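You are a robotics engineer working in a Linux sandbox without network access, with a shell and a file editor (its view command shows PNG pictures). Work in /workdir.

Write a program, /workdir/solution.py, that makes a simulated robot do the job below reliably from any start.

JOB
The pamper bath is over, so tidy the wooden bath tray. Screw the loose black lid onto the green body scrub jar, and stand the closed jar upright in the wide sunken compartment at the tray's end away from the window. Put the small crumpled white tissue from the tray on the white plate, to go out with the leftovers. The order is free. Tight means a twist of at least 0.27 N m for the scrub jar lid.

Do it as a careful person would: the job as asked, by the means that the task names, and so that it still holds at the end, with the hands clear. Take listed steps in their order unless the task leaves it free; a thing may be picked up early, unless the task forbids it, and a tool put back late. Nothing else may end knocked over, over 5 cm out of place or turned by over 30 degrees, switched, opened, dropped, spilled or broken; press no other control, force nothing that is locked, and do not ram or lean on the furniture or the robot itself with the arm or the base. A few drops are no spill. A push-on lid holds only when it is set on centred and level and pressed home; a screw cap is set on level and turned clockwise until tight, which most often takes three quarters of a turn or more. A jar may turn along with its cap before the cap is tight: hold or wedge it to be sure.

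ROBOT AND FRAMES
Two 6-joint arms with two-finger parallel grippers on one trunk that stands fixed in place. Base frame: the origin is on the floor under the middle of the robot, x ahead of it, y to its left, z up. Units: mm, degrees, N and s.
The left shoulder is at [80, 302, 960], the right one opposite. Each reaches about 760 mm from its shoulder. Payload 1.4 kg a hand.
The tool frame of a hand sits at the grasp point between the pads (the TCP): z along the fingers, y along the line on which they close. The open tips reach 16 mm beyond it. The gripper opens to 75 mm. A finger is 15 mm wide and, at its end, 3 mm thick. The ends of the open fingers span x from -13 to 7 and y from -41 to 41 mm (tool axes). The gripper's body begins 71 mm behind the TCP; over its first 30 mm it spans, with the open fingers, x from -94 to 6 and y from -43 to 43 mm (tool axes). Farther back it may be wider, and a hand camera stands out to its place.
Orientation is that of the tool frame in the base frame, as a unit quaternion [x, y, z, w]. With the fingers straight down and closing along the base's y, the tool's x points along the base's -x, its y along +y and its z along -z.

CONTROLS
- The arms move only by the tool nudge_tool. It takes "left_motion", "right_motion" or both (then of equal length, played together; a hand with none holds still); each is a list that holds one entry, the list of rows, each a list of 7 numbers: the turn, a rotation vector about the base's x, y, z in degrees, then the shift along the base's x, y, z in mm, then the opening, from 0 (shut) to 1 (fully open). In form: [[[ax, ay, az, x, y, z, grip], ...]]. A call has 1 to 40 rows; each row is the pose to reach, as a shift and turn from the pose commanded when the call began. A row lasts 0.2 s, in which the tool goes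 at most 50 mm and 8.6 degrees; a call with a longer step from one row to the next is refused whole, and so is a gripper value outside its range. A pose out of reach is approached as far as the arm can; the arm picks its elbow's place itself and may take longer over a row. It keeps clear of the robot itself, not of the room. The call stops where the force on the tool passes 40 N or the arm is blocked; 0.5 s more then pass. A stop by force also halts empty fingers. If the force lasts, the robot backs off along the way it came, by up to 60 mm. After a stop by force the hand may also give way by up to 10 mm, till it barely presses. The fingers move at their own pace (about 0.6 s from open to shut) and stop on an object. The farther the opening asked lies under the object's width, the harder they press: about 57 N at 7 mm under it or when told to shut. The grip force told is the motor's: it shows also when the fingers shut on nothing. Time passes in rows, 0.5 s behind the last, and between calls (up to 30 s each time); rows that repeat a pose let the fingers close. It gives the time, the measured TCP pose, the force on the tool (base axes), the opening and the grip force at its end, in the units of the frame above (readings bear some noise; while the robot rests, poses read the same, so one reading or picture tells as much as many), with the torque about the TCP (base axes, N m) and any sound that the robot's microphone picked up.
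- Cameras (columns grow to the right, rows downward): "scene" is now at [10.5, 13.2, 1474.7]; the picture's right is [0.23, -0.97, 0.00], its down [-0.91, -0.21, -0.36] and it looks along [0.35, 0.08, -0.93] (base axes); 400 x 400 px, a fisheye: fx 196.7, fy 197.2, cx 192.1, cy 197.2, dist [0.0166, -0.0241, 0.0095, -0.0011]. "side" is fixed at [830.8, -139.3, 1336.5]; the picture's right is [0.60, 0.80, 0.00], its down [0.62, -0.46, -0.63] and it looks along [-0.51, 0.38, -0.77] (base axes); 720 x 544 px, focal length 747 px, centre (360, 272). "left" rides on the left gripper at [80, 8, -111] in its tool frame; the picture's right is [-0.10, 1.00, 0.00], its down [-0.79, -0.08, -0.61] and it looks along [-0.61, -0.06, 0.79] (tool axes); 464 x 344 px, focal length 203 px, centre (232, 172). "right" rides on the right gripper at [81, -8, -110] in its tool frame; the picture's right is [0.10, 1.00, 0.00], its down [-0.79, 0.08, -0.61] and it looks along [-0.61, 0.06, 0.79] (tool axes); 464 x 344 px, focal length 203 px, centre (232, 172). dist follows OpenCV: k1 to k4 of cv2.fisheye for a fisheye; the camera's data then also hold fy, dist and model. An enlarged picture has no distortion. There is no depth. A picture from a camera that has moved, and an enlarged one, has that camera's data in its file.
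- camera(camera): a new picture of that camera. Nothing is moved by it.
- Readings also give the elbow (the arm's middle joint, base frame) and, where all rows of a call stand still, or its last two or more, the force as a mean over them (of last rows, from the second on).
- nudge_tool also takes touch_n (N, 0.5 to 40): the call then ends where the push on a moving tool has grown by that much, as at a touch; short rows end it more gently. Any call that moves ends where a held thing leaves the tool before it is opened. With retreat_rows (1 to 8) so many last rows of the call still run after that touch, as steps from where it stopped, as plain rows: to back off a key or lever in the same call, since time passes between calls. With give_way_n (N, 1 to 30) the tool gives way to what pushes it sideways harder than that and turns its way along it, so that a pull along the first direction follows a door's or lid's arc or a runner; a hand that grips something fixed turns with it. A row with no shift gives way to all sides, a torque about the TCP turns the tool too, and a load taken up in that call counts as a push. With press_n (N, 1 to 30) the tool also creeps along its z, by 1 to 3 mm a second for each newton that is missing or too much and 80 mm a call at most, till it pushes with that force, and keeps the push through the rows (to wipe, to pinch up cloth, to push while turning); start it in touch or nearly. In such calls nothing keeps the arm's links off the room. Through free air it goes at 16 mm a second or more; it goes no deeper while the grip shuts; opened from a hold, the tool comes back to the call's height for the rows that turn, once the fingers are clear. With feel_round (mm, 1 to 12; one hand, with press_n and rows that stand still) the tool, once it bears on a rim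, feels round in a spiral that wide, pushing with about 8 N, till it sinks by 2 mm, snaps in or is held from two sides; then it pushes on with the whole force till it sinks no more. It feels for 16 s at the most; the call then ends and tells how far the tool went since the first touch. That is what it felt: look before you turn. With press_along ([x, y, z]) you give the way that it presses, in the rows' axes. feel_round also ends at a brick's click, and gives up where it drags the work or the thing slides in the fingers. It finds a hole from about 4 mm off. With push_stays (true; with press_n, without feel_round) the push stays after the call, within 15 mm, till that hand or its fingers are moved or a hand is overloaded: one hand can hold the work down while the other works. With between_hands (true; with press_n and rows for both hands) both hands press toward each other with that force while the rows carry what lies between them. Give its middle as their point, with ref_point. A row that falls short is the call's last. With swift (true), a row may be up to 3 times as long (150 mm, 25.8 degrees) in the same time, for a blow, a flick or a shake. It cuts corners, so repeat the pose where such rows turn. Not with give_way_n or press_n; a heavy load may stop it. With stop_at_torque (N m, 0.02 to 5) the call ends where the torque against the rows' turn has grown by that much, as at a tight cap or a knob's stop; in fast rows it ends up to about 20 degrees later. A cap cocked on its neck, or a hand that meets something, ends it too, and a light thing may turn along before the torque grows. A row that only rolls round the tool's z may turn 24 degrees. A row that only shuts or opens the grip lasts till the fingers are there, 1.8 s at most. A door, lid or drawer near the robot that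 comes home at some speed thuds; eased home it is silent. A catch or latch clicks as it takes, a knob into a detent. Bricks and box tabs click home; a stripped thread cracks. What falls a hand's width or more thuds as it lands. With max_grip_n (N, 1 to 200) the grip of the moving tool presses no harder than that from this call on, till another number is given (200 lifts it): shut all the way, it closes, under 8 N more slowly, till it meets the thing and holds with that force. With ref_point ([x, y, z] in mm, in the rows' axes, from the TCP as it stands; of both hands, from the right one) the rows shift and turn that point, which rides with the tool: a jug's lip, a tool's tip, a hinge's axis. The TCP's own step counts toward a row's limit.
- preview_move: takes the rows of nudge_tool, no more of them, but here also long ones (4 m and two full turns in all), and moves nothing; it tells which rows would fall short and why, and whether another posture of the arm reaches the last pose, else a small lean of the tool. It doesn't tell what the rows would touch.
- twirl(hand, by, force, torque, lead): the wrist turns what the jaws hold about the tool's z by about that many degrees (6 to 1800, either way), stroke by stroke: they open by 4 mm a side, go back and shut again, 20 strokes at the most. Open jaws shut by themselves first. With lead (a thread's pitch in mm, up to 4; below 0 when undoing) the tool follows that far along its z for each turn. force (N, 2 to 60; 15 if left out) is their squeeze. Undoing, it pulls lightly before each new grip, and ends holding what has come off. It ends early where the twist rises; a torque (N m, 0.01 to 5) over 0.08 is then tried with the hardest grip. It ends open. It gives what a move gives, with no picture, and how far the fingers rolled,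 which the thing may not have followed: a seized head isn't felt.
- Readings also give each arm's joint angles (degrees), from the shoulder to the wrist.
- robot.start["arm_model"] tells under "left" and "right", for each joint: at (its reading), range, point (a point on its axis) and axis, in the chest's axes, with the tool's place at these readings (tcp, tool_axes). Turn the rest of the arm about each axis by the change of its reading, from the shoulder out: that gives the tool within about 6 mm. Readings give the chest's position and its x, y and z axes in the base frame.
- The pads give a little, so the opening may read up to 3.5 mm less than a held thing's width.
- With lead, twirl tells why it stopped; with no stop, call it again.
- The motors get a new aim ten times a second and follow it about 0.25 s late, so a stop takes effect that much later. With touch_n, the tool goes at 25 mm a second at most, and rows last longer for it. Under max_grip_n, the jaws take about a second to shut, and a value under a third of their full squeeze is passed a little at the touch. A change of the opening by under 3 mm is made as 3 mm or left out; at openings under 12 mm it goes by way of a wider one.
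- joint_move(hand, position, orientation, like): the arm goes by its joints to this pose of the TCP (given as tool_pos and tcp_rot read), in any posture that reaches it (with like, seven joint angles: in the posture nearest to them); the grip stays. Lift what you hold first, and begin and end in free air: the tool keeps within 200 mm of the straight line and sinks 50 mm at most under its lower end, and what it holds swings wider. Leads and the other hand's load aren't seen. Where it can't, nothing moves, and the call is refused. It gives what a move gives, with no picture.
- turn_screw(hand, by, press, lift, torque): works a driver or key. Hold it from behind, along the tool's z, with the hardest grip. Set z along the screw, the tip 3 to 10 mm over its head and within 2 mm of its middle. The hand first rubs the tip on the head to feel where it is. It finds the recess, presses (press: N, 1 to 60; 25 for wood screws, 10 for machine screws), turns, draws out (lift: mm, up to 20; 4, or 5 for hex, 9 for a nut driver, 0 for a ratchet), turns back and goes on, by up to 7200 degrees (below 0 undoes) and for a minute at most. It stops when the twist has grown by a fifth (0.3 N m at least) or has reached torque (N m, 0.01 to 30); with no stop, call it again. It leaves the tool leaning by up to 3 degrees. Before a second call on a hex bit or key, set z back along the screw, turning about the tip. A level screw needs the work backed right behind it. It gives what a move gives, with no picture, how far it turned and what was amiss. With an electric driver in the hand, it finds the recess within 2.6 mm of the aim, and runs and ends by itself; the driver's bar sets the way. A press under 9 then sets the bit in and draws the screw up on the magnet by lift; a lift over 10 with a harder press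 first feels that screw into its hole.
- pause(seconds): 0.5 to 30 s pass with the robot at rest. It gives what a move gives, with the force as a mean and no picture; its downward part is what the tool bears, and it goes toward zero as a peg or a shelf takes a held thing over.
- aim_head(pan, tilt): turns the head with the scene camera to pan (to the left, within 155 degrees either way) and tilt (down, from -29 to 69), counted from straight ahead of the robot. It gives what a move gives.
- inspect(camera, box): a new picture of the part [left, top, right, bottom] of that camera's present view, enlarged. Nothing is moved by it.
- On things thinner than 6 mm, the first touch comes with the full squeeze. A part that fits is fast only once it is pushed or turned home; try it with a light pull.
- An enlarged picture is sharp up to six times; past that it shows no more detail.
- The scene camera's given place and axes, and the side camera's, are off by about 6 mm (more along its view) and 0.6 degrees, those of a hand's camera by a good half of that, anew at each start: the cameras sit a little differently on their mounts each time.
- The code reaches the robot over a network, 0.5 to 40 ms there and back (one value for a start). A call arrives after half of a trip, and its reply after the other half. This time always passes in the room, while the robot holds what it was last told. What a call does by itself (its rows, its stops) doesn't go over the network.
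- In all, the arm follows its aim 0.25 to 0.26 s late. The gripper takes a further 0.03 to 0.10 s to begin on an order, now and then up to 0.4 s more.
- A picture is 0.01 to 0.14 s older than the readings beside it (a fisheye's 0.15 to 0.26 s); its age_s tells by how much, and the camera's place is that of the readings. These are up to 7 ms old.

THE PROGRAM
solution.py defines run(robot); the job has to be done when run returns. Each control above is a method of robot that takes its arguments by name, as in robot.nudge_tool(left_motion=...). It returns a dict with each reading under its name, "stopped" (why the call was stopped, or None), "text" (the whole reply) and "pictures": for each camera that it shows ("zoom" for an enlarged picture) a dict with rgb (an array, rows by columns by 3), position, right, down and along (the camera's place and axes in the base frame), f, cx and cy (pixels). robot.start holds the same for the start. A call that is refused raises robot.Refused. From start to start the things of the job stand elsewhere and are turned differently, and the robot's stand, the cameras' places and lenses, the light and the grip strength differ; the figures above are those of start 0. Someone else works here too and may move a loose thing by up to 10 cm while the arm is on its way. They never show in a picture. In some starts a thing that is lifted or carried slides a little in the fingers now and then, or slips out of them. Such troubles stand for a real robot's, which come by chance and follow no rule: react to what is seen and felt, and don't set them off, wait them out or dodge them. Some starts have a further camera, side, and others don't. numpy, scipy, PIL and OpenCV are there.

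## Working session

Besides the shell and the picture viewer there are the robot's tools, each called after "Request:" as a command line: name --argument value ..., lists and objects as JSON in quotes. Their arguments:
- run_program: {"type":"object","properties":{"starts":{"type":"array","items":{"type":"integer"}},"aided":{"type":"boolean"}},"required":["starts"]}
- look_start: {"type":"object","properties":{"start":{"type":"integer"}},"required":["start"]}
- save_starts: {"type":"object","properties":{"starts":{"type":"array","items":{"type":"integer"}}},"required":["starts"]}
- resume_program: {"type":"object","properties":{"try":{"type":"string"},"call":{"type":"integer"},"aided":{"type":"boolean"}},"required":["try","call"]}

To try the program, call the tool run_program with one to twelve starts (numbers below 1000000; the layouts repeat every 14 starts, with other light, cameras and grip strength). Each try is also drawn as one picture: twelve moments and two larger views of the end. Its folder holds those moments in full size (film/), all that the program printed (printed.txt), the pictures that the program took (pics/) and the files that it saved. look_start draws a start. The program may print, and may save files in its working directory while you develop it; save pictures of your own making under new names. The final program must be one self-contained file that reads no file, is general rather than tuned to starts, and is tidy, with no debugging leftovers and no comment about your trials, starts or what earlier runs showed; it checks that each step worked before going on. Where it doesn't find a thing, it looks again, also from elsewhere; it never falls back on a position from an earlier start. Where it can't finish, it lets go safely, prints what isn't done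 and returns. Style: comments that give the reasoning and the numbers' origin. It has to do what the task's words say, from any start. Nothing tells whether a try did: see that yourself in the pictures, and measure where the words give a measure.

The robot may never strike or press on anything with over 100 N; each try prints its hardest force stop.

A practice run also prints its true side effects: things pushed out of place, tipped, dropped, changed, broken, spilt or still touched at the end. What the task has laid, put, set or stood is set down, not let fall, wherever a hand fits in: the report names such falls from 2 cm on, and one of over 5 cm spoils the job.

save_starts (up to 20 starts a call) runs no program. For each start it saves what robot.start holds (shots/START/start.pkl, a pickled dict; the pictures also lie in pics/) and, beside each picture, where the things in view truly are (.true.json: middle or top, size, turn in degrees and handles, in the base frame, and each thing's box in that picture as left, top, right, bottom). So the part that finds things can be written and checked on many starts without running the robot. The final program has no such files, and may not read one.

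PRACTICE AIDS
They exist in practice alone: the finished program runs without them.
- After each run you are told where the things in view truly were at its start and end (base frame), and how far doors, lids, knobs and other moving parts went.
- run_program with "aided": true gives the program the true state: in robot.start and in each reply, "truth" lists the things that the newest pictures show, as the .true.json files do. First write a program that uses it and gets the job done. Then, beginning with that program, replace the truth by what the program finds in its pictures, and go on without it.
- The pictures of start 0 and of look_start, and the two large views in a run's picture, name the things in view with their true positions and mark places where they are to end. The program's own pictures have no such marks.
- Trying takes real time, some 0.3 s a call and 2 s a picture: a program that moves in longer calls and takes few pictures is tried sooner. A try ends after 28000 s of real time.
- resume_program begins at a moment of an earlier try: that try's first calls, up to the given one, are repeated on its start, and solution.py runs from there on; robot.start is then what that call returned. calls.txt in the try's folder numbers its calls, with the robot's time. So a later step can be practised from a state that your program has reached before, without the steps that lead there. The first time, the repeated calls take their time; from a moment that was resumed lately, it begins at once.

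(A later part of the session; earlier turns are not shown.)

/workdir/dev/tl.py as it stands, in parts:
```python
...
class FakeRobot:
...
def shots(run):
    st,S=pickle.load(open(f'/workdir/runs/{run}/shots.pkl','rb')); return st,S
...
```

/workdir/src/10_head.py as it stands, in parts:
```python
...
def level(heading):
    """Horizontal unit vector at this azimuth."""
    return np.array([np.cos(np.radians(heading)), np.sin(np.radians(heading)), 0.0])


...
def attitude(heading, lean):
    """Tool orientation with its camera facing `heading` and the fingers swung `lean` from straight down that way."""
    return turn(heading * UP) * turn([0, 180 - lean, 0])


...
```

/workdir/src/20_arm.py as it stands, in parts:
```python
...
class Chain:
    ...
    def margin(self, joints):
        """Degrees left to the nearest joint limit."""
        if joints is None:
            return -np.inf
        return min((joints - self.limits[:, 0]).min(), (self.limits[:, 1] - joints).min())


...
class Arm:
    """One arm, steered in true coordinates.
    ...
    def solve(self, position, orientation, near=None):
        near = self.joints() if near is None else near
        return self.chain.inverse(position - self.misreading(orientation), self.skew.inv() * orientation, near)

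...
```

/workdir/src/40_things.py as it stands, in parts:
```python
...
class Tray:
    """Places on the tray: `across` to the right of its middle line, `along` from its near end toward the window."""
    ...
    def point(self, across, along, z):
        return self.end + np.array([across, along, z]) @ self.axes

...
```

```bash
cd /workdir && cat src/50_bench.py src/60_jar.py; cat dev/dbg.py dev/r1.py; cat build
```

```text
# ---------------------------------------------------------------- looking and planning

PARKS = {"left": np.array([260.0, 520, 880]), "right": np.array([330.0, -300, 850])}   # out of the head's sight line
CLOSE_UP = (116, 20, 348, 192)    # the part of a hand's picture round and before the fingertips
GRIP_VIEW = (116, 50, 348, 222)   # the same for a thing between the fingers
CRUISE = 770.0                    # TCP height at which a carried jar clears everything but the glass


def hand_cloud(width):
    """Points that fill the hand, its camera and the wrist, in tool axes."""
    camera = np.array([[x, y, z] for x in (74, 110) for y in (-26, 26) for z in (-138, -102)])
    wrist = drum(36, -250, -100)[::3] + [-45, 0, 0]
    shares = np.linspace(0, 1, 7)[:, None, None, None]
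    parts = [part + shares * (part[:, None] - part) for part in hand_shape(width) + [camera, wrist]]
    return np.unique(np.vstack([part.reshape(-1, 3) for part in parts]).round(), axis=0)


def distance(points, posts):
    """Least distance of the points from upright cylinders (middle, radius, bottom, top); negative inside."""
    least = np.inf
    for middle, radius, bottom, top in posts:
        out = np.linalg.norm(points[:, :2] - middle[:2], axis=1) - radius
        over = np.maximum(points[:, 2] - top, bottom - points[:, 2])
        gaps = np.where(np.maximum(out, over) < 0, np.maximum(out, over), np.hypot(out.clip(0), over.clip(0)))
        least = min(least, gaps.min())
    return least


class Bench:
    """The robot at the tray, and where it has seen the things."""

    def __init__(self, robot):
        self.robot = robot
        self.left, self.right = Arm(robot, "left"), Arm(robot, "right")
        self.tray = self.plate = self.glass = None
        self.jar = self.lid = self.tissue = None    # the jar's bottom, the lid's top, the tissue's middle

    def park(self, arm):
        if arm.position[2] < CRUISE - 10:
            arm.go(at_height(arm.position, CRUISE))
        if np.linalg.norm(arm.position - PARKS[arm.side]) > 30:
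            arm.go(PARKS[arm.side], attitude(20, 0))

    def travel(self, arm, position, orientation, height=CRUISE, speed=25.0):
        """Up, across and down to a pose."""
        height = max(height, position[2])
        if arm.position[2] < height - 15:
            arm.go(at_height(arm.position, height), speed=speed)
        arm.go(at_height(position, height), orientation, speed)
        if position[2] < height:
            arm.go(position, orientation, speed / 2)

    def head_view(self, pan, tilt):
        self.robot.aim_head(pan=pan, tilt=tilt)
        return View(self.robot.inspect(camera="scene", box=[120, 120, 270, 270])["pictures"]["zoom"])

    def survey(self):
        """Look over the whole tray with the head, the arms out of the way."""
        self.park(self.right)
        self.park(self.left)
        for pan, tilt in ((22, 59), (0, 59), (42, 59), (20, 45), (-25, 59)):
            view = self.head_view(pan, tilt)
            tray, tray_match = find_tray(view)
            plate, plate_match = find_plate(view, tray.point(0, 350, 0), 200)
            if tray_match > 0.5 and plate_match > 0.6:
                break
        else:
            raise Trouble("the tray with its plate is not in sight")
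        self.tray, self.plate = tray, plate
        self.glass = find_glass(view, tray.point(0, 500, 0), 120)[0]
        self.tissue = sure(find_tissue(view, tray.point(0, 450, 0), 160), 0.55)
        self.jar = sure(find_label(view, tray.point(0, 200, DECK), (170, 170, 0)), 0.35)
        if self.jar is not None:
            view.hide(self.jar + drum(JAR_RADIUS, 0, JAR_HEIGHT))   # the scrub is a grey disc too
        self.lid = sure(find_lid(view, tray.point(0, 200, 0), 170), 0.5)
        return view

    def look(self, arm, box=None):
        """A picture of the hand's camera, with the hand itself blanked out."""
        if box:
            picture = self.robot.inspect(camera=arm.side, box=[int(edge) for edge in box])["pictures"]["zoom"]
        else:
            picture = self.robot.camera(camera=arm.side)["pictures"][arm.side]
        return self.seen(arm, picture)

    def seen(self, arm, picture):
        view = View(picture, arm)
        for part in hand_shape(arm.read("grip_width")):
            view.hide(arm.to_world(part))
        return view

    def calibrate(self, arm):
        """Find the camera's true place on the hand; the ground behind the fingertips must differ from them."""
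        for _ in range(3):
            picture = self.robot.inspect(camera=arm.side, box=[150, 100, 314, 222])["pictures"]["zoom"]
            lens, match = find_lens(arm, View(picture, arm))
            if match > 0.7:
                arm.lens = lens
                return
            arm.go(arm.position + [30, 0, 0], turn(20 * UP) * arm.orientation)
        raise Trouble(f"the {arm.side} camera does not make out its fingertips")

    def register(self, arm, hidden=(), first=False):
        """Correct the arm's readings by laying the outlines of tray and plate on its picture, which is returned."""
        picture = self.robot.camera(camera=arm.side)["pictures"][arm.side]
        view, tcp = self.seen(arm, picture), arm.position
        for corners in hidden:
            view.hide(corners)
        rails, (rim, round_rim) = self.tray.outline(view.eye), circle(PLATE_RADIUS, count=64)

        def outline(change):
            # Moving the things the opposite way is the same as moving the camera.
            points, ahead = joined([rails, (self.plate + rim + [*change[6:], 0], round_rim)])
            back = turn(-change[:3])
            return tcp + back.apply(points - tcp - change[3:6]), back.apply(ahead)

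        match = 0
        if not first:
            change, match = view.fit(outline, np.zeros(8), np.repeat([1.2, 4, 1.0], [3, 3, 2]), 8)
        if match < 0.75:
            spread = np.repeat([3, 10, 5.0 if first else 1.5], [3, 3, 2])
            fits = [view.fit(outline, np.r_[tilt, np.zeros(6)], spread, 16) for tilt in lattice((4, 4), 4)]
            change, match = max(fits, key=lambda fit: fit[1])
        if match < 0.55:
            raise Trouble(f"the {arm.side} camera does not make out the tray")
        arm.correct(change[:3], change[3:6])
        if first:
            self.plate = self.plate + [*change[6:], 0]
        return self.seen(arm, picture)

    def posts(self):
        """Plate and glass as upright cylinders."""
        return [(self.plate, PLATE_RADIUS, DECK, PLATE_RIM + 5), (self.glass, GLASS_FOOT, DECK, DECK + 5),
                (self.glass, 8, DECK, 700), (self.glass, 47, 680, 806)]

    def clearance(self, points, posts):
        """Least distance of the points from the tray's rails and the posts."""
        across, _, z = self.tray.local(points).T
        rails = np.hypot((np.abs(np.abs(across) - TRAY_HALF + 7) - 7).clip(0), (z - END_BAR).clip(0))
        return min(rails.min(), distance(points, posts))

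    def reach(self, arm, position, orientation):
        """Degrees left to the arm's joint limits in this pose."""
        return arm.chain.margin(arm.solve(position, orientation, arm.chain.at))


def sure(finding, enough):
    place, match = finding
    return place if match >= enough else None


# ---------------------------------------------------------------- the jar

NECK_GRIP = 3.0        # TCP over the rim: the pads then lie on the neck and miss the wider body
SLOT_ACROSS = 15.0     # a little right of the middle, where the right hand can come alongside


class JarJob:
    def __init__(self, bench):
        self.bench, self.left, self.right = bench, bench.left, bench.right
        self.lid_in_hand = None     # middle of the lid's top, in tool axes
        self.lean = 12.0

    @property
    def slot(self):
        return self.bench.tray.point(SLOT_ACROSS, SLOT, FLOOR)

    def jar_body(self):
        return self.bench.jar + drum(JAR_RADIUS + 3, 0, JAR_HEIGHT + 3)

    def see_mouth(self, span):
        """Look down on the open jar and update its place."""
        bench = self.bench
        bench.register(self.left, [self.jar_body()])
        view = bench.look(self.left, CLOSE_UP)
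        mouth, match = find_mouth(view, bench.jar + JAR_HEIGHT * UP, (span, span, 0))
        if match < 0.45:
            raise Trouble("the jar is not where it was")
        bench.jar = mouth - JAR_HEIGHT * UP

    def take_jar(self):
        bench, left = self.bench, self.left
        frame = attitude(bench.tray.heading - 90, 5)
        left.opening = 1.0
        bench.travel(left, bench.tray.point(10, 190, CRUISE), frame)
        bench.register(left, first=True)
        for height, span in ((45, 30), (24, 12)):
            left.settle(bench.jar + (JAR_HEIGHT + height) * UP, frame, within=3, speed=15, tries=2)
            self.see_mouth(span)
        grip = bench.jar + (JAR_HEIGHT + NECK_GRIP) * UP
        left.settle(grip + 19 * UP, frame, within=1.2)
        left.settle(grip, frame, within=2.0, speed=5, tries=2)
        left.jaws(0.0)
        if not 62 < left.read("grip_width") < 71:
            raise Trouble("the fingers missed the jar's neck")
        self.jar_in_hand = left.to_tool(bench.jar)
        self.jar_axis = left.orientation.inv().apply(UP)

    def move_jar(self):
        bench, left = self.bench, self.left
        frame = attitude(bench.tray.heading - 90, 5)
        left.go(left.position + 25 * UP, frame, speed=8)
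        bench.look(left)
        hover = self.slot - frame.apply(self.jar_in_hand) + 38 * UP
        left.go(hover, frame, speed=12)
        bench.register(left, [left.to_world(self.jar_in_hand) + drum(JAR_RADIUS + 5, 0, JAR_HEIGHT + 3)])
        left.settle(hover - 8 * UP, frame, within=2.5)
        left.go(hover - 34 * UP, frame, speed=6)
        bench.look(left)
        left.go(hover - 39 * UP, frame, speed=2, push=2.0)
        bench.jar = at_height(left.to_world(self.jar_in_hand), FLOOR)
        left.jaws(1.0)
        left.go(left.position + 40 * UP, frame, speed=8)
        self.see_mouth(12)

    def take_lid(self):
        bench, left = self.bench, self.left
        heading = 10
        for self.lean in (12, 15, 18, 21, 24):
            frame = attitude(heading, self.lean)
            if bench.reach(left, bench.lid + 15 * level(heading) + 10 * UP, frame) > 2:
                break
        back = -28 * level(heading)
        bench.travel(left, bench.lid + back + 85 * UP, frame, height=700)
        for height in (45, 26):
            bench.register(left, [self.jar_body()])
            bench.lid = sure(find_lid(bench.look(left, CLOSE_UP), bench.lid, 30), 0.45)
            left.settle(bench.lid + back + height * UP, frame, within=2, tries=2)
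        grip = at_height(bench.lid, DECK + 19)
        left.settle(grip + back, frame, within=1.5, speed=5)
        left.go(grip + level(heading), frame, speed=4, touching=True)
        left.jaws(0.0)
        bench.lid = find_lid(bench.look(left, GRIP_VIEW), bench.lid, 10)[0]
        if not 70 < left.read("grip_width") < 74.6:
            raise Trouble("the fingers missed the lid")
        self.lid_in_hand = left.to_tool(bench.lid) * [1, 0, 1]
        left.go(left.position + 30 * UP, frame, speed=8)

    def put_lid(self):
        bench, left = self.bench, self.left
        heading = 62
        frame = attitude(heading, self.lean)
        on_rim = bench.jar + (JAR_HEIGHT + LID_HEIGHT) * UP - frame.apply(self.lid_in_hand)
        bench.travel(left, on_rim + 20 * UP + 40 * level(heading), frame, height=700, speed=15)
        view = bench.register(left, [self.jar_body(), self.lid_body()])
        view.hide(self.lid_body())
        bench.jar = find_mouth(view, bench.jar + JAR_HEIGHT * UP, (12, 12, 0))[0] - JAR_HEIGHT * UP
        on_rim = bench.jar + (JAR_HEIGHT + LID_HEIGHT) * UP - frame.apply(self.lid_in_hand)
        left.settle(on_rim + 6 * UP, frame, within=1.0)
        bench.look(left, GRIP_VIEW)
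        left.go(on_rim - 8 * UP, frame, speed=2, push=2.0)
        bench.look(left, GRIP_VIEW)

    def lid_body(self):
        return self.left.to_world(self.lid_in_hand) + drum(LID_RADIUS + 3, -LID_HEIGHT - 2, 2)

    def stroke(self, degrees, push=12.0):
        left = self.left
        pivot = left.to_world(self.lid_in_hand)
        left.sweep(pivot, -degrees, push=push)
        self.bench.look(left)


# ================= development only =================
import pickle, sys, traceback
np.set_printoptions(precision=1, suppress=True, linewidth=200)
class Spy:
    def __init__(s, robot):
        s.r, s.start, s.Refused, s.n, s.truth, s.shots = robot, robot.start, robot.Refused, 0, {}, []
        s.note(robot.start)
    def note(s, rep):
        for t in rep.get('truth') or []: s.truth[t['name']] = t
    def __getattr__(s, name):
        if name.startswith('__'): raise AttributeError(name)
        f = getattr(s.r, name)
        def call(**kw):
            rep = f(**kw); s.n += 1; s.note(rep); s.last = rep
            if rep.get('stopped'): print('   STOP', name, rep['stopped'])
            for line in rep['text'].split('\n'):
                if any(w in line.lower() for w in ('sound', 'heard', 'thud', 'click', 'crack', 'slid', 'slip')): print('   TEXT', s.n, line[:200])
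            return rep
        return call
SPY = None; BENCH = None; SHOTS = []
def true_tray():
    c = np.array(SPY.truth["bath tray's end compartment"]['top']); k = round((c[0] - 368) / 35.36)
    return Tray(np.array([589.8 + 35.36 * k, 320.8 - 35.36 * k, 0]) - 402.8 * level(45), 45)
def tru(name):
    t = SPY.truth.get(name)
    return 'n/a' if not t or "bath tray's end compartment" not in SPY.truth else f"{true_tray().local(np.array(t['centre']))} t{t['tilt']} y{t['yaw']:.0f}"
def loc(p): return None if p is None or BENCH.tray is None else BENCH.tray.local(p)
def armtxt(A): return f"{A.side[0].upper()} {loc(A.position)} h{A.heading:.0f} w{A.read('grip_width'):.1f} F{A.read('ft_force')} Tz{A.read('ft_torque')[2]:.2f}"
_look = Bench.seen
def seen(self, arm, picture):
    v = _look(self, arm, picture)
    if not SHOTS or SHOTS[-1]['picture'] is not picture:
        SHOTS.append(dict(picture=picture, n=SPY.n, where=sys._getframe(2).f_code.co_name))
        if VERBOSE: print(f"  [{len(SHOTS)-1}] {SHOTS[-1]['where']}", armtxt(arm), '| jar', tru('body scrub jar'), 'lid', tru('scrub jar lid'))
    SHOTS[-1].update(arm={k: x for k, x in arm.__dict__.items() if k not in ('robot', 'reply')}, reply={k: x for k, x in arm.reply.items() if k != 'pictures'}, truth=dict(SPY.truth), bench={k: x for k, x in self.__dict__.items() if k in ('plate', 'jar', 'lid', 'tissue', 'glass')}, tray=(self.tray.end, self.tray.heading))
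    SHOTS[-1]['arm'].pop('chain')
    return v
Bench.seen = seen
_cor = Arm.correct
def correct(self, r, s):
    _cor(self, r, s)
    if VERBOSE: print('     corr', r, s, 'skew', self.skew.as_rotvec(degrees=True), f"m{sys._getframe(1).f_locals.get('match', 0):.2f}")
Arm.correct = correct
def wrapfind(name):
    f = globals()[name]
    def g(*a, **k):
        r = f(*a, **k)
        if VERBOSE and BENCH.tray is not None: print('     ' + name, loc(r[0]), f'{r[1]:.2f}')
        return r
    globals()[name] = g
for _n in ('find_mouth', 'find_lid', 'find_label', 'find_tissue'): wrapfind(_n)
def plain(o): return {k: (('tray', v.end, v.heading) if isinstance(v, Tray) else {a: b for a, b in v.items() if a != 'pictures'} if k == 'reply' else v) for k, v in o.__dict__.items() if k not in ('robot', 'left', 'right', 'bench', 'chain')}
def drive(robot, steps, resume=None):
    global SPY, BENCH
    base = 0
    if resume:
        state = pickle.load(open(f'/workdir/runs/{resume[0]}/{resume[1]}.pkl', 'rb')); base = state['n']
        SPY = Spy(robot); SPY.start = state['start']; SPY.n = base; SPY.truth = state['truth']
    else: SPY = Spy(robot)
    BENCH = Bench(SPY); jobs = [JarJob(BENCH)] + ([TissueJob(BENCH)] if 'TissueJob' in globals() else [])
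    objs = [BENCH, BENCH.left, BENCH.right] + jobs
    if resume:
        for o, d in zip(objs, state['objs']): o.__dict__.update({k: Tray(*v[1:]) if isinstance(v, tuple) and v and isinstance(v[0], str) else v for k, v in d.items()})
    try:
        for name, step in steps:
            step(BENCH, *jobs)
            print(f'== {name} call {SPY.n} t{BENCH.left.reply["time_s"]}', armtxt(BENCH.left), '| jar', tru('body scrub jar'), 'lid', tru('scrub jar lid'))
            pickle.dump(dict(n=SPY.n, start=SPY.start, truth=SPY.truth, objs=[plain(o) for o in objs]), open(name + '.pkl', 'wb'))
    except Exception:
        print(traceback.format_exc()[-700:]); print(armtxt(BENCH.left), armtxt(BENCH.right))
        SPY.camera(camera='left'); print('jar', tru('body scrub jar'), 'lid', tru('scrub jar lid'))
    pickle.dump((SPY.start, SHOTS), open('shots.pkl', 'wb'))
VERBOSE = True
def s0(b, j):
    b.calibrate(b.left); b.calibrate(b.right); b.survey(); print('lens', b.left.lens, b.right.lens, loc(b.jar), loc(b.lid), loc(b.tissue))
def run(robot):
    drive(robot, [('survey', s0), ('take_jar', lambda b, j: j.take_jar()), ('move_jar', lambda b, j: j.move_jar()), ('take_lid', lambda b, j: j.take_lid()), ('put_lid', lambda b, j: j.put_lid()), ('stroke', lambda b, j: j.stroke(210))])
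    print(' ' * 2500)
#!/bin/bash
# ./build -> final program; ./build rN -> development run with dev/dbg.py + dev/rN.py
cd /workdir
if [ -z "$1" ]; then cat src/*.py > solution.py; else cat src/*.py dev/dbg.py dev/$1.py > solution.py; fi
python3 -m py_compile solution.py && wc -l solution.py
```

```bash
cd /workdir; cat dev/tl.py dev/sv.py
```

```text
# offline harness: loads src into one namespace
import glob,pickle,time,sys
for f in sorted(glob.glob('/workdir/src/*.py')): exec(compile(open(f).read(),f,'exec'))
np.set_printoptions(precision=1,suppress=True,linewidth=170)
STARTS=(5,22,7,0,34,11); S2=np.sqrt(.5)
class FakeRobot:
    def __init__(s,st): s.start=st
def loadlog(s,run='024'):
    st,log=pickle.load(open(f'/workdir/runs/{run}_start{s}/log.pkl','rb'))
    T={t['name']:t for t in st['truth']}
    k=round((T["bath tray's end compartment"]['top'][0]-368)/35.36)
    c=np.array([589.8+35.36*k,320.8-35.36*k,0])
    return st,log,T,c
def show(view,g=0.5): return np.ascontiguousarray((255*(view.rgb/255)**g).astype(np.uint8)[...,::-1])
def dots(im,view,P,col=(0,255,0),sc=1):
    for u,v in view.project(np.asarray(P,float).reshape(-1,3)):
        u=(u+.5)*sc-.5; v=(v+.5)*sc-.5
        if 0<=u<im.shape[1]-1 and 0<=v<im.shape[0]-1:
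            if sc>1: cv2.circle(im,(int(round(u)),int(round(v))),1,col,-1)
            else: im[int(round(v)),int(round(u))]=col
def big(view,sc=2,g=0.5): return cv2.resize(show(view,g),None,fx=sc,fy=sc,interpolation=cv2.INTER_CUBIC)
def grid(ims,cols,f='/workdir/v.png'):
    ims=list(ims)
    while len(ims)%cols: ims.append(np.zeros_like(ims[0]))
    cv2.imwrite(f,np.vstack([np.hstack(ims[i:i+cols]) for i in range(0,len(ims),cols)]))
def shots(run):
    st,S=pickle.load(open(f'/workdir/runs/{run}/shots.pkl','rb')); return st,S
def shot(st,S,i):
    d=S[i]; A=Arm(FakeRobot(st),d['arm']['side']); A.__dict__.update(d['arm']); A.reply=d['reply']; v=View(d['picture'],A)
    for part in hand_shape(A.read('grip_width')): v.hide(A.to_world(part))
    tray=Tray(*d['tray']); T=d['truth']; c=np.array(T["bath tray's end compartment"]['top']); k=round((c[0]-368)/35.36)
    tt=Tray(np.array([589.8+35.36*k,320.8-35.36*k,0])-402.8*level(45),45)
    return A,v,tray,d['bench'],(lambda n: tray.point(*tt.local(np.array(T[n]['centre']))))
from tl import *
# sv.py run cols i j k ... : shows shots with the tray outline
st,S=shots(sys.argv[1]); ims=[]
for i in map(int,sys.argv[3:]):
    A,v,tray,b,tru=shot(st,S,i); im=show(v); dots(im,v,tray.outline(v.eye)[0]); dots(im,v,b['plate']+ring(PLATE_RADIUS))
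    im=cv2.resize(im,(464,344)); cv2.putText(im,f"{i} {S[i]['where']}",(3,12),0,.45,(0,255,255)); ims.append(im)
grid(ims,int(sys.argv[2]))
```

View /workdir/start0/pics/000_side.png

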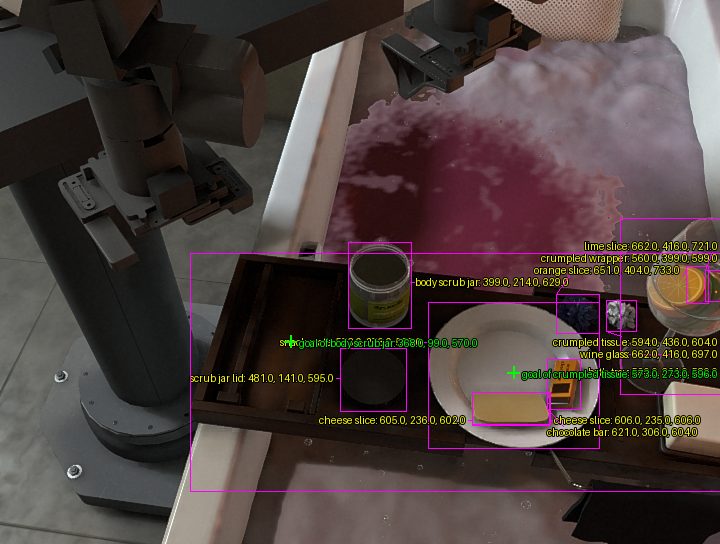

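```bash
cd /workdir && ls runs runs/026_start3 && cat runs/026_start3/printed.txt | cut -c1-220 && cat dev/shape.py
```

```text
runs:
002_start0
003_start0
004_start0
004_start3
004_start5
005_start0
005_start3
006_start0
007_start0
008_start0
009_start0
010_start0
011_start0
012_start0
013_start0
014_start0
015_start0
016_start0
017_start0
018_start0
019_start0
020_start0
021_start0
022_start22
022_start5
023_start22
023_start5
023_start7
024_start0
024_start11
024_start22
024_start34
024_start5
024_start7
025_start0
026_start0
026_start3
026_start34

runs/026_start3:
calls.txt
film
film.png
move_jar.pkl
pics
printed.txt
put_lid.pkl
shots.pkl
solution.py
stroke.pkl
survey.pkl
take_jar.pkl
take_lid.pkl
     find_tissue [-82.  485.4 604. ] 0.85
     find_label [-40.5 193.8 588. ] 0.66
     find_lid [ 48.8 198.2 602. ] 0.83
lens [  81.8    3.  -115.2] [  83.5   -3.5 -114. ] [-40.5 193.8 588. ] [ 48.8 198.2 602. ] [-82.  485.4 604. ]
== survey call 6 t6.4 L [-417.1  308.4  878.4] h20 w75.1 F[-1.8 -3.2  0.2] Tz-0.02 | jar [-40.8 193.1 629. ] t0 y-51 lid [ 49.7 198.7 595. ] t0 y-45
  [0] take_jar L [  9.2 189.4 769.4] h-45 w75.1 F[-4.6  1.6  0.7] Tz0.04 | jar [-40.8 193.1 629. ] t0 y-51 lid [ 49.7 198.7 595. ] t0 y-45
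     corr [-0.4 -0.8  2.3] [-3.6  7.7  2.4] skew [-0.4 -0.8  2.3] m0.95
  [1] see_mouth L [-38.5 194.2 716.2] h-45 w75.1 F[-1.5 -0.8  3. ] Tz0.09 | jar [-40.8 193.1 629. ] t0 y-51 lid [ 49.7 198.7 595. ] t0 y-45
     corr [ 0.1 -0.1 -0.3] [-1.5 -2.3  0.7] skew [-0.3 -0.9  2.1] m0.92
  [2] see_mouth L [-37.9 191.5 716.9] h-45 w75.1 F[-1.5 -0.8  3. ] Tz0.09 | jar [-40.8 193.1 629. ] t0 y-51 lid [ 49.7 198.7 595. ] t0 y-45
     find_mouth [-42.4 193.7 670. ] 0.67
  [3] see_mouth L [-43.  192.8 693.8] h-45 w75.1 F[-2.9  0.8  2. ] Tz0.01 | jar [-40.8 193.1 629. ] t0 y-51 lid [ 49.7 198.7 595. ] t0 y-45
     corr [ 0.1  0.  -0. ] [-0.1  0.3 -0.3] skew [-0.2 -0.9  2. ] m0.89
  [4] see_mouth L [-43.2 193.  693.6] h-45 w75.1 F[-2.9  0.8  2. ] Tz0.01 | jar [-40.8 193.1 629. ] t0 y-51 lid [ 49.7 198.7 595. ] t0 y-45
     find_mouth [-42.3 193.5 670. ] 0.73
== take_jar call 19 t26.1 L [-41.8 193.7 674.4] h-45 w67.5 F[-2.3  1.   2.5] Tz-0.02 | jar [-41.5 193.8 629. ] t0 y-51 lid [ 49.7 198.7 595. ] t0 y-45
  [5] move_jar L [-46.6 191.2 690.8] h-45 w67.2 F[ 2.8 -1.4 -6.5] Tz-0.03 | jar [-47.2 191.  644. ] t1 y-51 lid [ 49.7 198.7 595. ] t0 y-45
  [6] move_jar L [ 12.9  87.9 691.5] h-45 w67.2 F[-1.6  1.9 -1.7] Tz-0.03 | jar [ 12.2  89.1 644. ] t1 y-51 lid [ 49.7 198.7 595. ] t0 y-45
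     corr [ 0.3 -0.5  0.4] [-2.2  0.8 -2.4] skew [ 0.1 -1.4  2.4] m0.96
  [7] move_jar L [ 17.2  87.4 659.9] h-45 w67.2 F[-0.7  1.6 -1.5] Tz-0.04 | jar [ 19.3  89.1 615. ] t1 y-52 lid [ 49.7 198.7 595. ] t0 y-45
  [8] see_mouth L [ 19.2  91.  701.9] h-45 w75.1 F[ 1.8 -2.5 -2.4] Tz0.01 | jar [ 19.3  89.1 611. ] t0 y-51 lid [ 49.7 198.7 595. ] t0 y-45
     corr [-0.2  0.1 -0.1] [ 0.2 -1.4  0.5] skew [-0.1 -1.3  2.4] m0.93
  [9] see_mouth L [ 20.3  90.1 702.3] h-45 w75.1 F[ 1.8 -2.5 -2.4] Tz0.01 | jar [ 19.3  89.1 611. ] t0 y-51 lid [ 49.7 198.7 595. ] t0 y-45
     find_mouth [ 17.6  88.3 652. ] 0.75
== move_jar call 31 t42.1 L [ 20.3  90.1 702.3] h-45 w75.1 F[ 1.8 -2.5 -2.4] Tz0.01 | jar [ 19.3  89.1 611. ] t0 y-51 lid [ 49.7 198.7 595. ] t0 y-45
  [10] take_lid L [ 36.9 176.3 691.6] h10 w75.1 F[-1.1  0.8  2.2] Tz-0.01 | jar [ 19.3  89.1 611. ] t0 y-51 lid [ 49.7 198.7 595. ] t0 y-45
     corr [-0.6 -0.3 -0. ] [ 4.1  0.9 -0.6] skew [-0.7 -1.5  2.3] m0.93
  [11] take_lid L [ 39.1 179.9 691. ] h10 w75.1 F[-1.1  0.8  2.2] Tz-0.01 | jar [ 19.3  89.1 611. ] t0 y-51 lid [ 49.7 198.7 595. ] t0 y-45
     find_lid [ 49.5 199.6 602. ] 0.80
  [12] take_lid L [ 32.  175.8 646.9] h10 w75.1 F[-4.3  2.   1.8] Tz0.00 | jar [ 19.3  89.1 611. ] t0 y-51 lid [ 49.7 198.7 595. ] t0 y-45
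     corr [0.1 0.1 0.1] [ 1.2  1.2 -0.1] skew [-0.6 -1.4  2.5] m0.92
  [13] take_lid L [ 32.  177.5 646.8] h10 w75.1 F[-4.3  2.   1.8] Tz0.00 | jar [ 19.3  89.1 611. ] t0 y-51 lid [ 49.7 198.7 595. ] t0 y-45
     find_lid [ 49.3 199.8 602. ] 0.81
  [14] take_lid L [ 48.9 200.9 606.8] h10 w73.7 F[-1.5  0.   2. ] Tz0.03 | jar [ 19.3  89.1 611. ] t0 y-51 lid [ 53.2 202.3 595. ] t0 y-45
     find_lid [ 51.8 205.4 602. ] 0.82
== take_lid call 44 t60.1 L [ 48.2 201.  634.3] h10 w73.7 F[ 4.9 -2.  -3.4] Tz-0.03 | jar [ 19.3  89.1 611. ] t0 y-51 lid [ 51.8 202.3 622. ] t0 y-45
  [15] put_lid L [ 12.2 121.3 692.1] h62 w73.7 F[-0.3 -0.9  0.2] Tz-0.03 | jar [ 19.3  89.1 611. ] t0 y-51 lid [ 11.5 126.6 680. ] t2 y7
     corr [ 0.1 -0.4  0.1] [0.4 1.1 0.3] skew [-0.5 -1.8  2.6] m0.98
     find_mouth [ 18.4  89.9 652. ] 0.81
  [16] put_lid L [ 20.1  85.5 676.3] h62 w73.7 F[-3.7  2.   0.8] Tz-0.02 | jar [ 19.3  89.1 611. ] t0 y-51 lid [ 20.   89.8 664. ] t0 y7
  [17] put_lid L [ 17.9  84.1 663. ] h62 w73.7 F[-2.4  3.1  4.7] Tz0.01 | jar [ 17.2  89.8 611. ] t0 y-51 lid [ 17.9  89.1 651. ] t0 y7
== put_lid call 53 t74.0 L [ 17.9  84.1 663. ] h62 w73.7 F[-2.4  3.1  4.7] Tz0.01 | jar [ 17.2  89.8 611. ] t0 y-51 lid [ 17.9  89.1 651. ] t0 y7
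  [18] stroke L [ 20.2  97.1 659.8] h-148 w73.7 F[ 0.3 -0.1 11.6] Tz0.07 | jar [ 17.9  89.1 611. ] t0 y-57 lid [ 17.9  89.1 648. ] t0 y157
== stroke call 55 t82.4 L [ 20.2  97.1 659.8] h-148 w73.7 F[ 0.3 -0.1 11.6] Tz0.07 | jar [ 17.9  89.1 611. ] t0 y-57 lid [ 17.9  89.1 648. ] t0 y157
                                                                                                                                                                                                                            
exec(open('/workdir/dev/lib.py').read())
from scipy.spatial import cKDTree
def prism(a,b,n=5):
    o=[]
    for t in np.linspace(0,1,int(abs(a[4]-b[4])/n)+2):
        x0,x1,y0,y1,z=np.array(a)*(1-t)+np.array(b)*t
        X,Y=np.meshgrid(np.linspace(x0,x1,int((x1-x0)/n)+2),np.linspace(y0,y1,int((y1-y0)/n)+2)); o.append(np.c_[X.ravel(),Y.ravel(),np.full(X.size,z)])
    return np.vstack(o)
def hand(side,w=73):
    h=w/2; f=np.vstack([prism((-13,7,h,h+3.5,16),(-90,6,h,h+25,-66)),prism((-90,6,h,h+25,-66),(-90,6,h,h+25,-82))])
    return dict(f=np.vstack([f,f*[1,-1,1]]),b=np.vstack([prism((-94,6,-43,43,-71),(-94,6,-43,43,-101)),prism((-96,-70,-16,16,-100),(-96,-70,-16,16,-132)),prism((-75,-15,-30,30,-100),(-75,-15,-30,30,-250),8)]),
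      c=np.vstack([prism((76,110,side*8-14,side*8+14,-104),(76,110,side*8-14,side*8+14,-140)),prism((-15,80,side*8-4,side*8+4,-120),(-15,80,side*8-4,side*8+4,-130))]))
HL=np.vstack(list(hand(1).values())); HR=np.vstack(list(hand(-1).values()))
if __name__=='__main__':
  rel=np.arange(-180,180,15); print('left heading - right heading',rel)
  for ll in (12,20,28):
    for rl,h,back in((62,48,16),(72,45,16),(72,45,24),(80,43,16),(80,43,24),(62,25,16),(72,22,16),(80,20,16)):
        tree=cKDTree(tool_R(0,rl).apply(HR)+[-back,0,h])
        print(ll,rl,h,back,np.array([tree.query(tool_R(a,ll).apply(HL)+[0,0,88])[0].min() for a in rel]).astype(int))
```

```bash
cd /workdir/dev && cat > u1.py <<'E'
from tl import *
import shape
from scipy.spatial import cKDTree
HL,HR=shape.HL,shape.HR
rel=np.arange(-180,180,20); print('rel',rel)
for ll in (12,20):
  for rl,h,back in((72,16,20),(80,16,20),(85,16,20),(90,16,20),(90,25,20),(95,20,20)):
    tree=cKDTree(attitude(0,rl).apply(HR)+[-back,0,h])
    print(ll,rl,h,back,np.array([tree.query(attitude(a,ll).apply(HL)+[0,0,92]-6*level(a))[0].min() for a in rel]).astype(int))
st,S=shots('026_start3')
R=Arm(FakeRobot(st),'right'); L=Arm(FakeRobot(st),'left')
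print(R.chain.limits)
for k in (0,2):
  tt=Tray(np.array([589.8+35.36*k,320.8-35.36*k,0])-402.8*level(45),45)
  for z in (620,660,700,740):
    for hd in (45,60,75,90):
      p=tt.point(10,88,z)-20*level(hd); best=None
      for lean in range(40,100,2):
        q=R.solve(p,attitude(hd,lean),R.chain.at)
        if R.chain.margin(q)>3: best=(lean,q)
      print(k,z,hd,best)
E
python3 u1.py
```

```text
rel [-180 -160 -140 -120 -100  -80  -60  -40  -20    0   20   40   60   80  100  120  140  160]
12 72 16 20 [16  3  1  1  2  2  1  7  6 17  6  7  1  2  2  1  1  3]
12 80 16 20 [25 15 12 11 17 14 12 12 13 23 13 12 12 14 17 11 12 15]
12 85 16 20 [29 19 16 14 20 19 16 15 17 26 17 15 16 19 20 14 16 19]
12 90 16 20 [32 23 20 17 22 23 20 18 20 29 20 18 20 23 22 17 20 23]
12 90 25 20 [25 17 14 12 20 19 14 13 14 23 14 13 14 19 20 12 14 17]
12 95 20 20 [32 24 21 18 23 24 21 18 21 29 21 18 21 24 23 18 21 24]
20 72 16 20 [18  8  3  1  4  2  1  3  7 13  7  3  1  2  4  1  3  8]
20 80 16 20 [25 15 13 11 16 16 13 12 14 21 14 12 13 16 16 11 13 15]
20 85 16 20 [29 19 17 14 21 20 17 14 18 28 18 14 17 20 21 14 17 19]
20 90 16 20 [32 24 20 18 24 23 21 18 22 31 22 18 21 23 24 18 20 24]
20 90 25 20 [26 17 15 13 20 19 15 13 15 24 15 13 15 19 20 13 15 17]
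20 95 20 20 [32 25 21 18 25 24 22 18 22 30 22 18 22 24 25 18 21 25]
[[-148.  173.]
 [ -88.  118.]
 [   2.  175.]
 [ -88.   88.]
 [   2.  178.]
 [-118.  118.]]
0 620 45 (68, array([ 54. ,  80.6, 114. , -82.4,  98.4,   3.4]))
0 620 60 (68, array([ 47.2,  80.6, 113.7, -81.8,  78.2,  -4.9]))
0 620 75 (74, array([ 40.2,  84.7, 108.6, -84.1,  56.7, -10.8]))
0 620 90 (82, array([ 34. ,  91. ,  97.4, -84.3,  34.9, -11.6]))
0 660 45 (70, array([ 54.1,  73.3, 120.6, -83.7,  98.6,   3.1]))
0 660 60 (70, array([ 47.1,  73.3, 120.3, -83.1,  77.9,  -4.5]))
0 660 75 (74, array([ 40.2,  75.9, 115.9, -82.5,  56.7, -10.8]))
0 660 90 (82, array([ 34. ,  82.3, 105.6, -83.8,  34.9, -11.6]))
0 700 45 (72, array([ 54.2,  65.8, 126.3, -83.9,  98.8,   2.9]))
0 700 60 (72, array([ 47. ,  65.8, 126. , -83.3,  77.6,  -4.1]))
0 700 75 (76, array([ 39.9,  68.7, 121.6, -83.3,  56.1,  -9.6]))
0 700 90 (82, array([ 34. ,  73.6, 112.3, -81.9,  34.9, -11.6]))
0 740 45 (74, array([ 54.3,  58. , 131.1, -82.9,  98.9,   2.6]))
0 740 60 (74, array([ 46.8,  58. , 130.8, -82.3,  77.4,  -3.7]))
0 740 75 (78, array([ 39.7,  61.3, 126.4, -83.1,  55.5,  -8.4]))
0 740 90 (84, array([ 33.8,  67. , 117.1, -83.4,  34.2,  -8.9]))
2 620 45 (68, array([ 37.3,  80.6, 114.3, -82.7,  82.9,  -2.9]))
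2 620 60 (72, array([ 30.4,  83.2, 110.6, -83.4,  62. ,  -9.9]))
2 620 75 (80, array([ 23.8,  89.2, 100.9, -84.5,  39.9, -12.2]))
2 620 90 (86, array([ 19.6,  95.1,  86.5, -79.8,  20. , -11.1]))
2 660 45 (70, array([ 37.3,  73.3, 120.8, -84. ,  82.7,  -2.7]))
2 660 60 (72, array([ 30.4,  74.4, 117.7, -81.6,  62. ,  -9.9]))
2 660 75 (80, array([ 23.8,  80.5, 108.8, -83.6,  39.9, -12.2]))
2 660 90 (86, array([ 19.6,  86.3,  95.3, -79.9,  20. , -11.1]))
2 700 45 (72, array([ 37.2,  65.8, 126.6, -84.2,  82.6,  -2.4]))
2 700 60 (74, array([ 30.2,  67.1, 123.3, -82.1,  61.4,  -9. ]))
2 700 75 (80, array([ 23.8,  71.8, 115.3, -81.4,  39.9, -12.2]))
2 700 90 (86, array([ 19.6,  77.8, 102.6, -78.7,  20. , -11.1]))
2 740 45 (74, array([ 37.1,  58. , 131.4, -83.3,  82.4,  -2.2]))
2 740 60 (76, array([ 29.9,  59.5, 128.1, -81.5,  60.9,  -8. ]))
2 740 75 (82, array([ 23.6,  64.9, 120.1, -82.3,  39.3,  -9.9]))
2 740 90 (88, array([ 19.4,  72.1, 107.2, -83.2,  19.5,  -5.7]))
```

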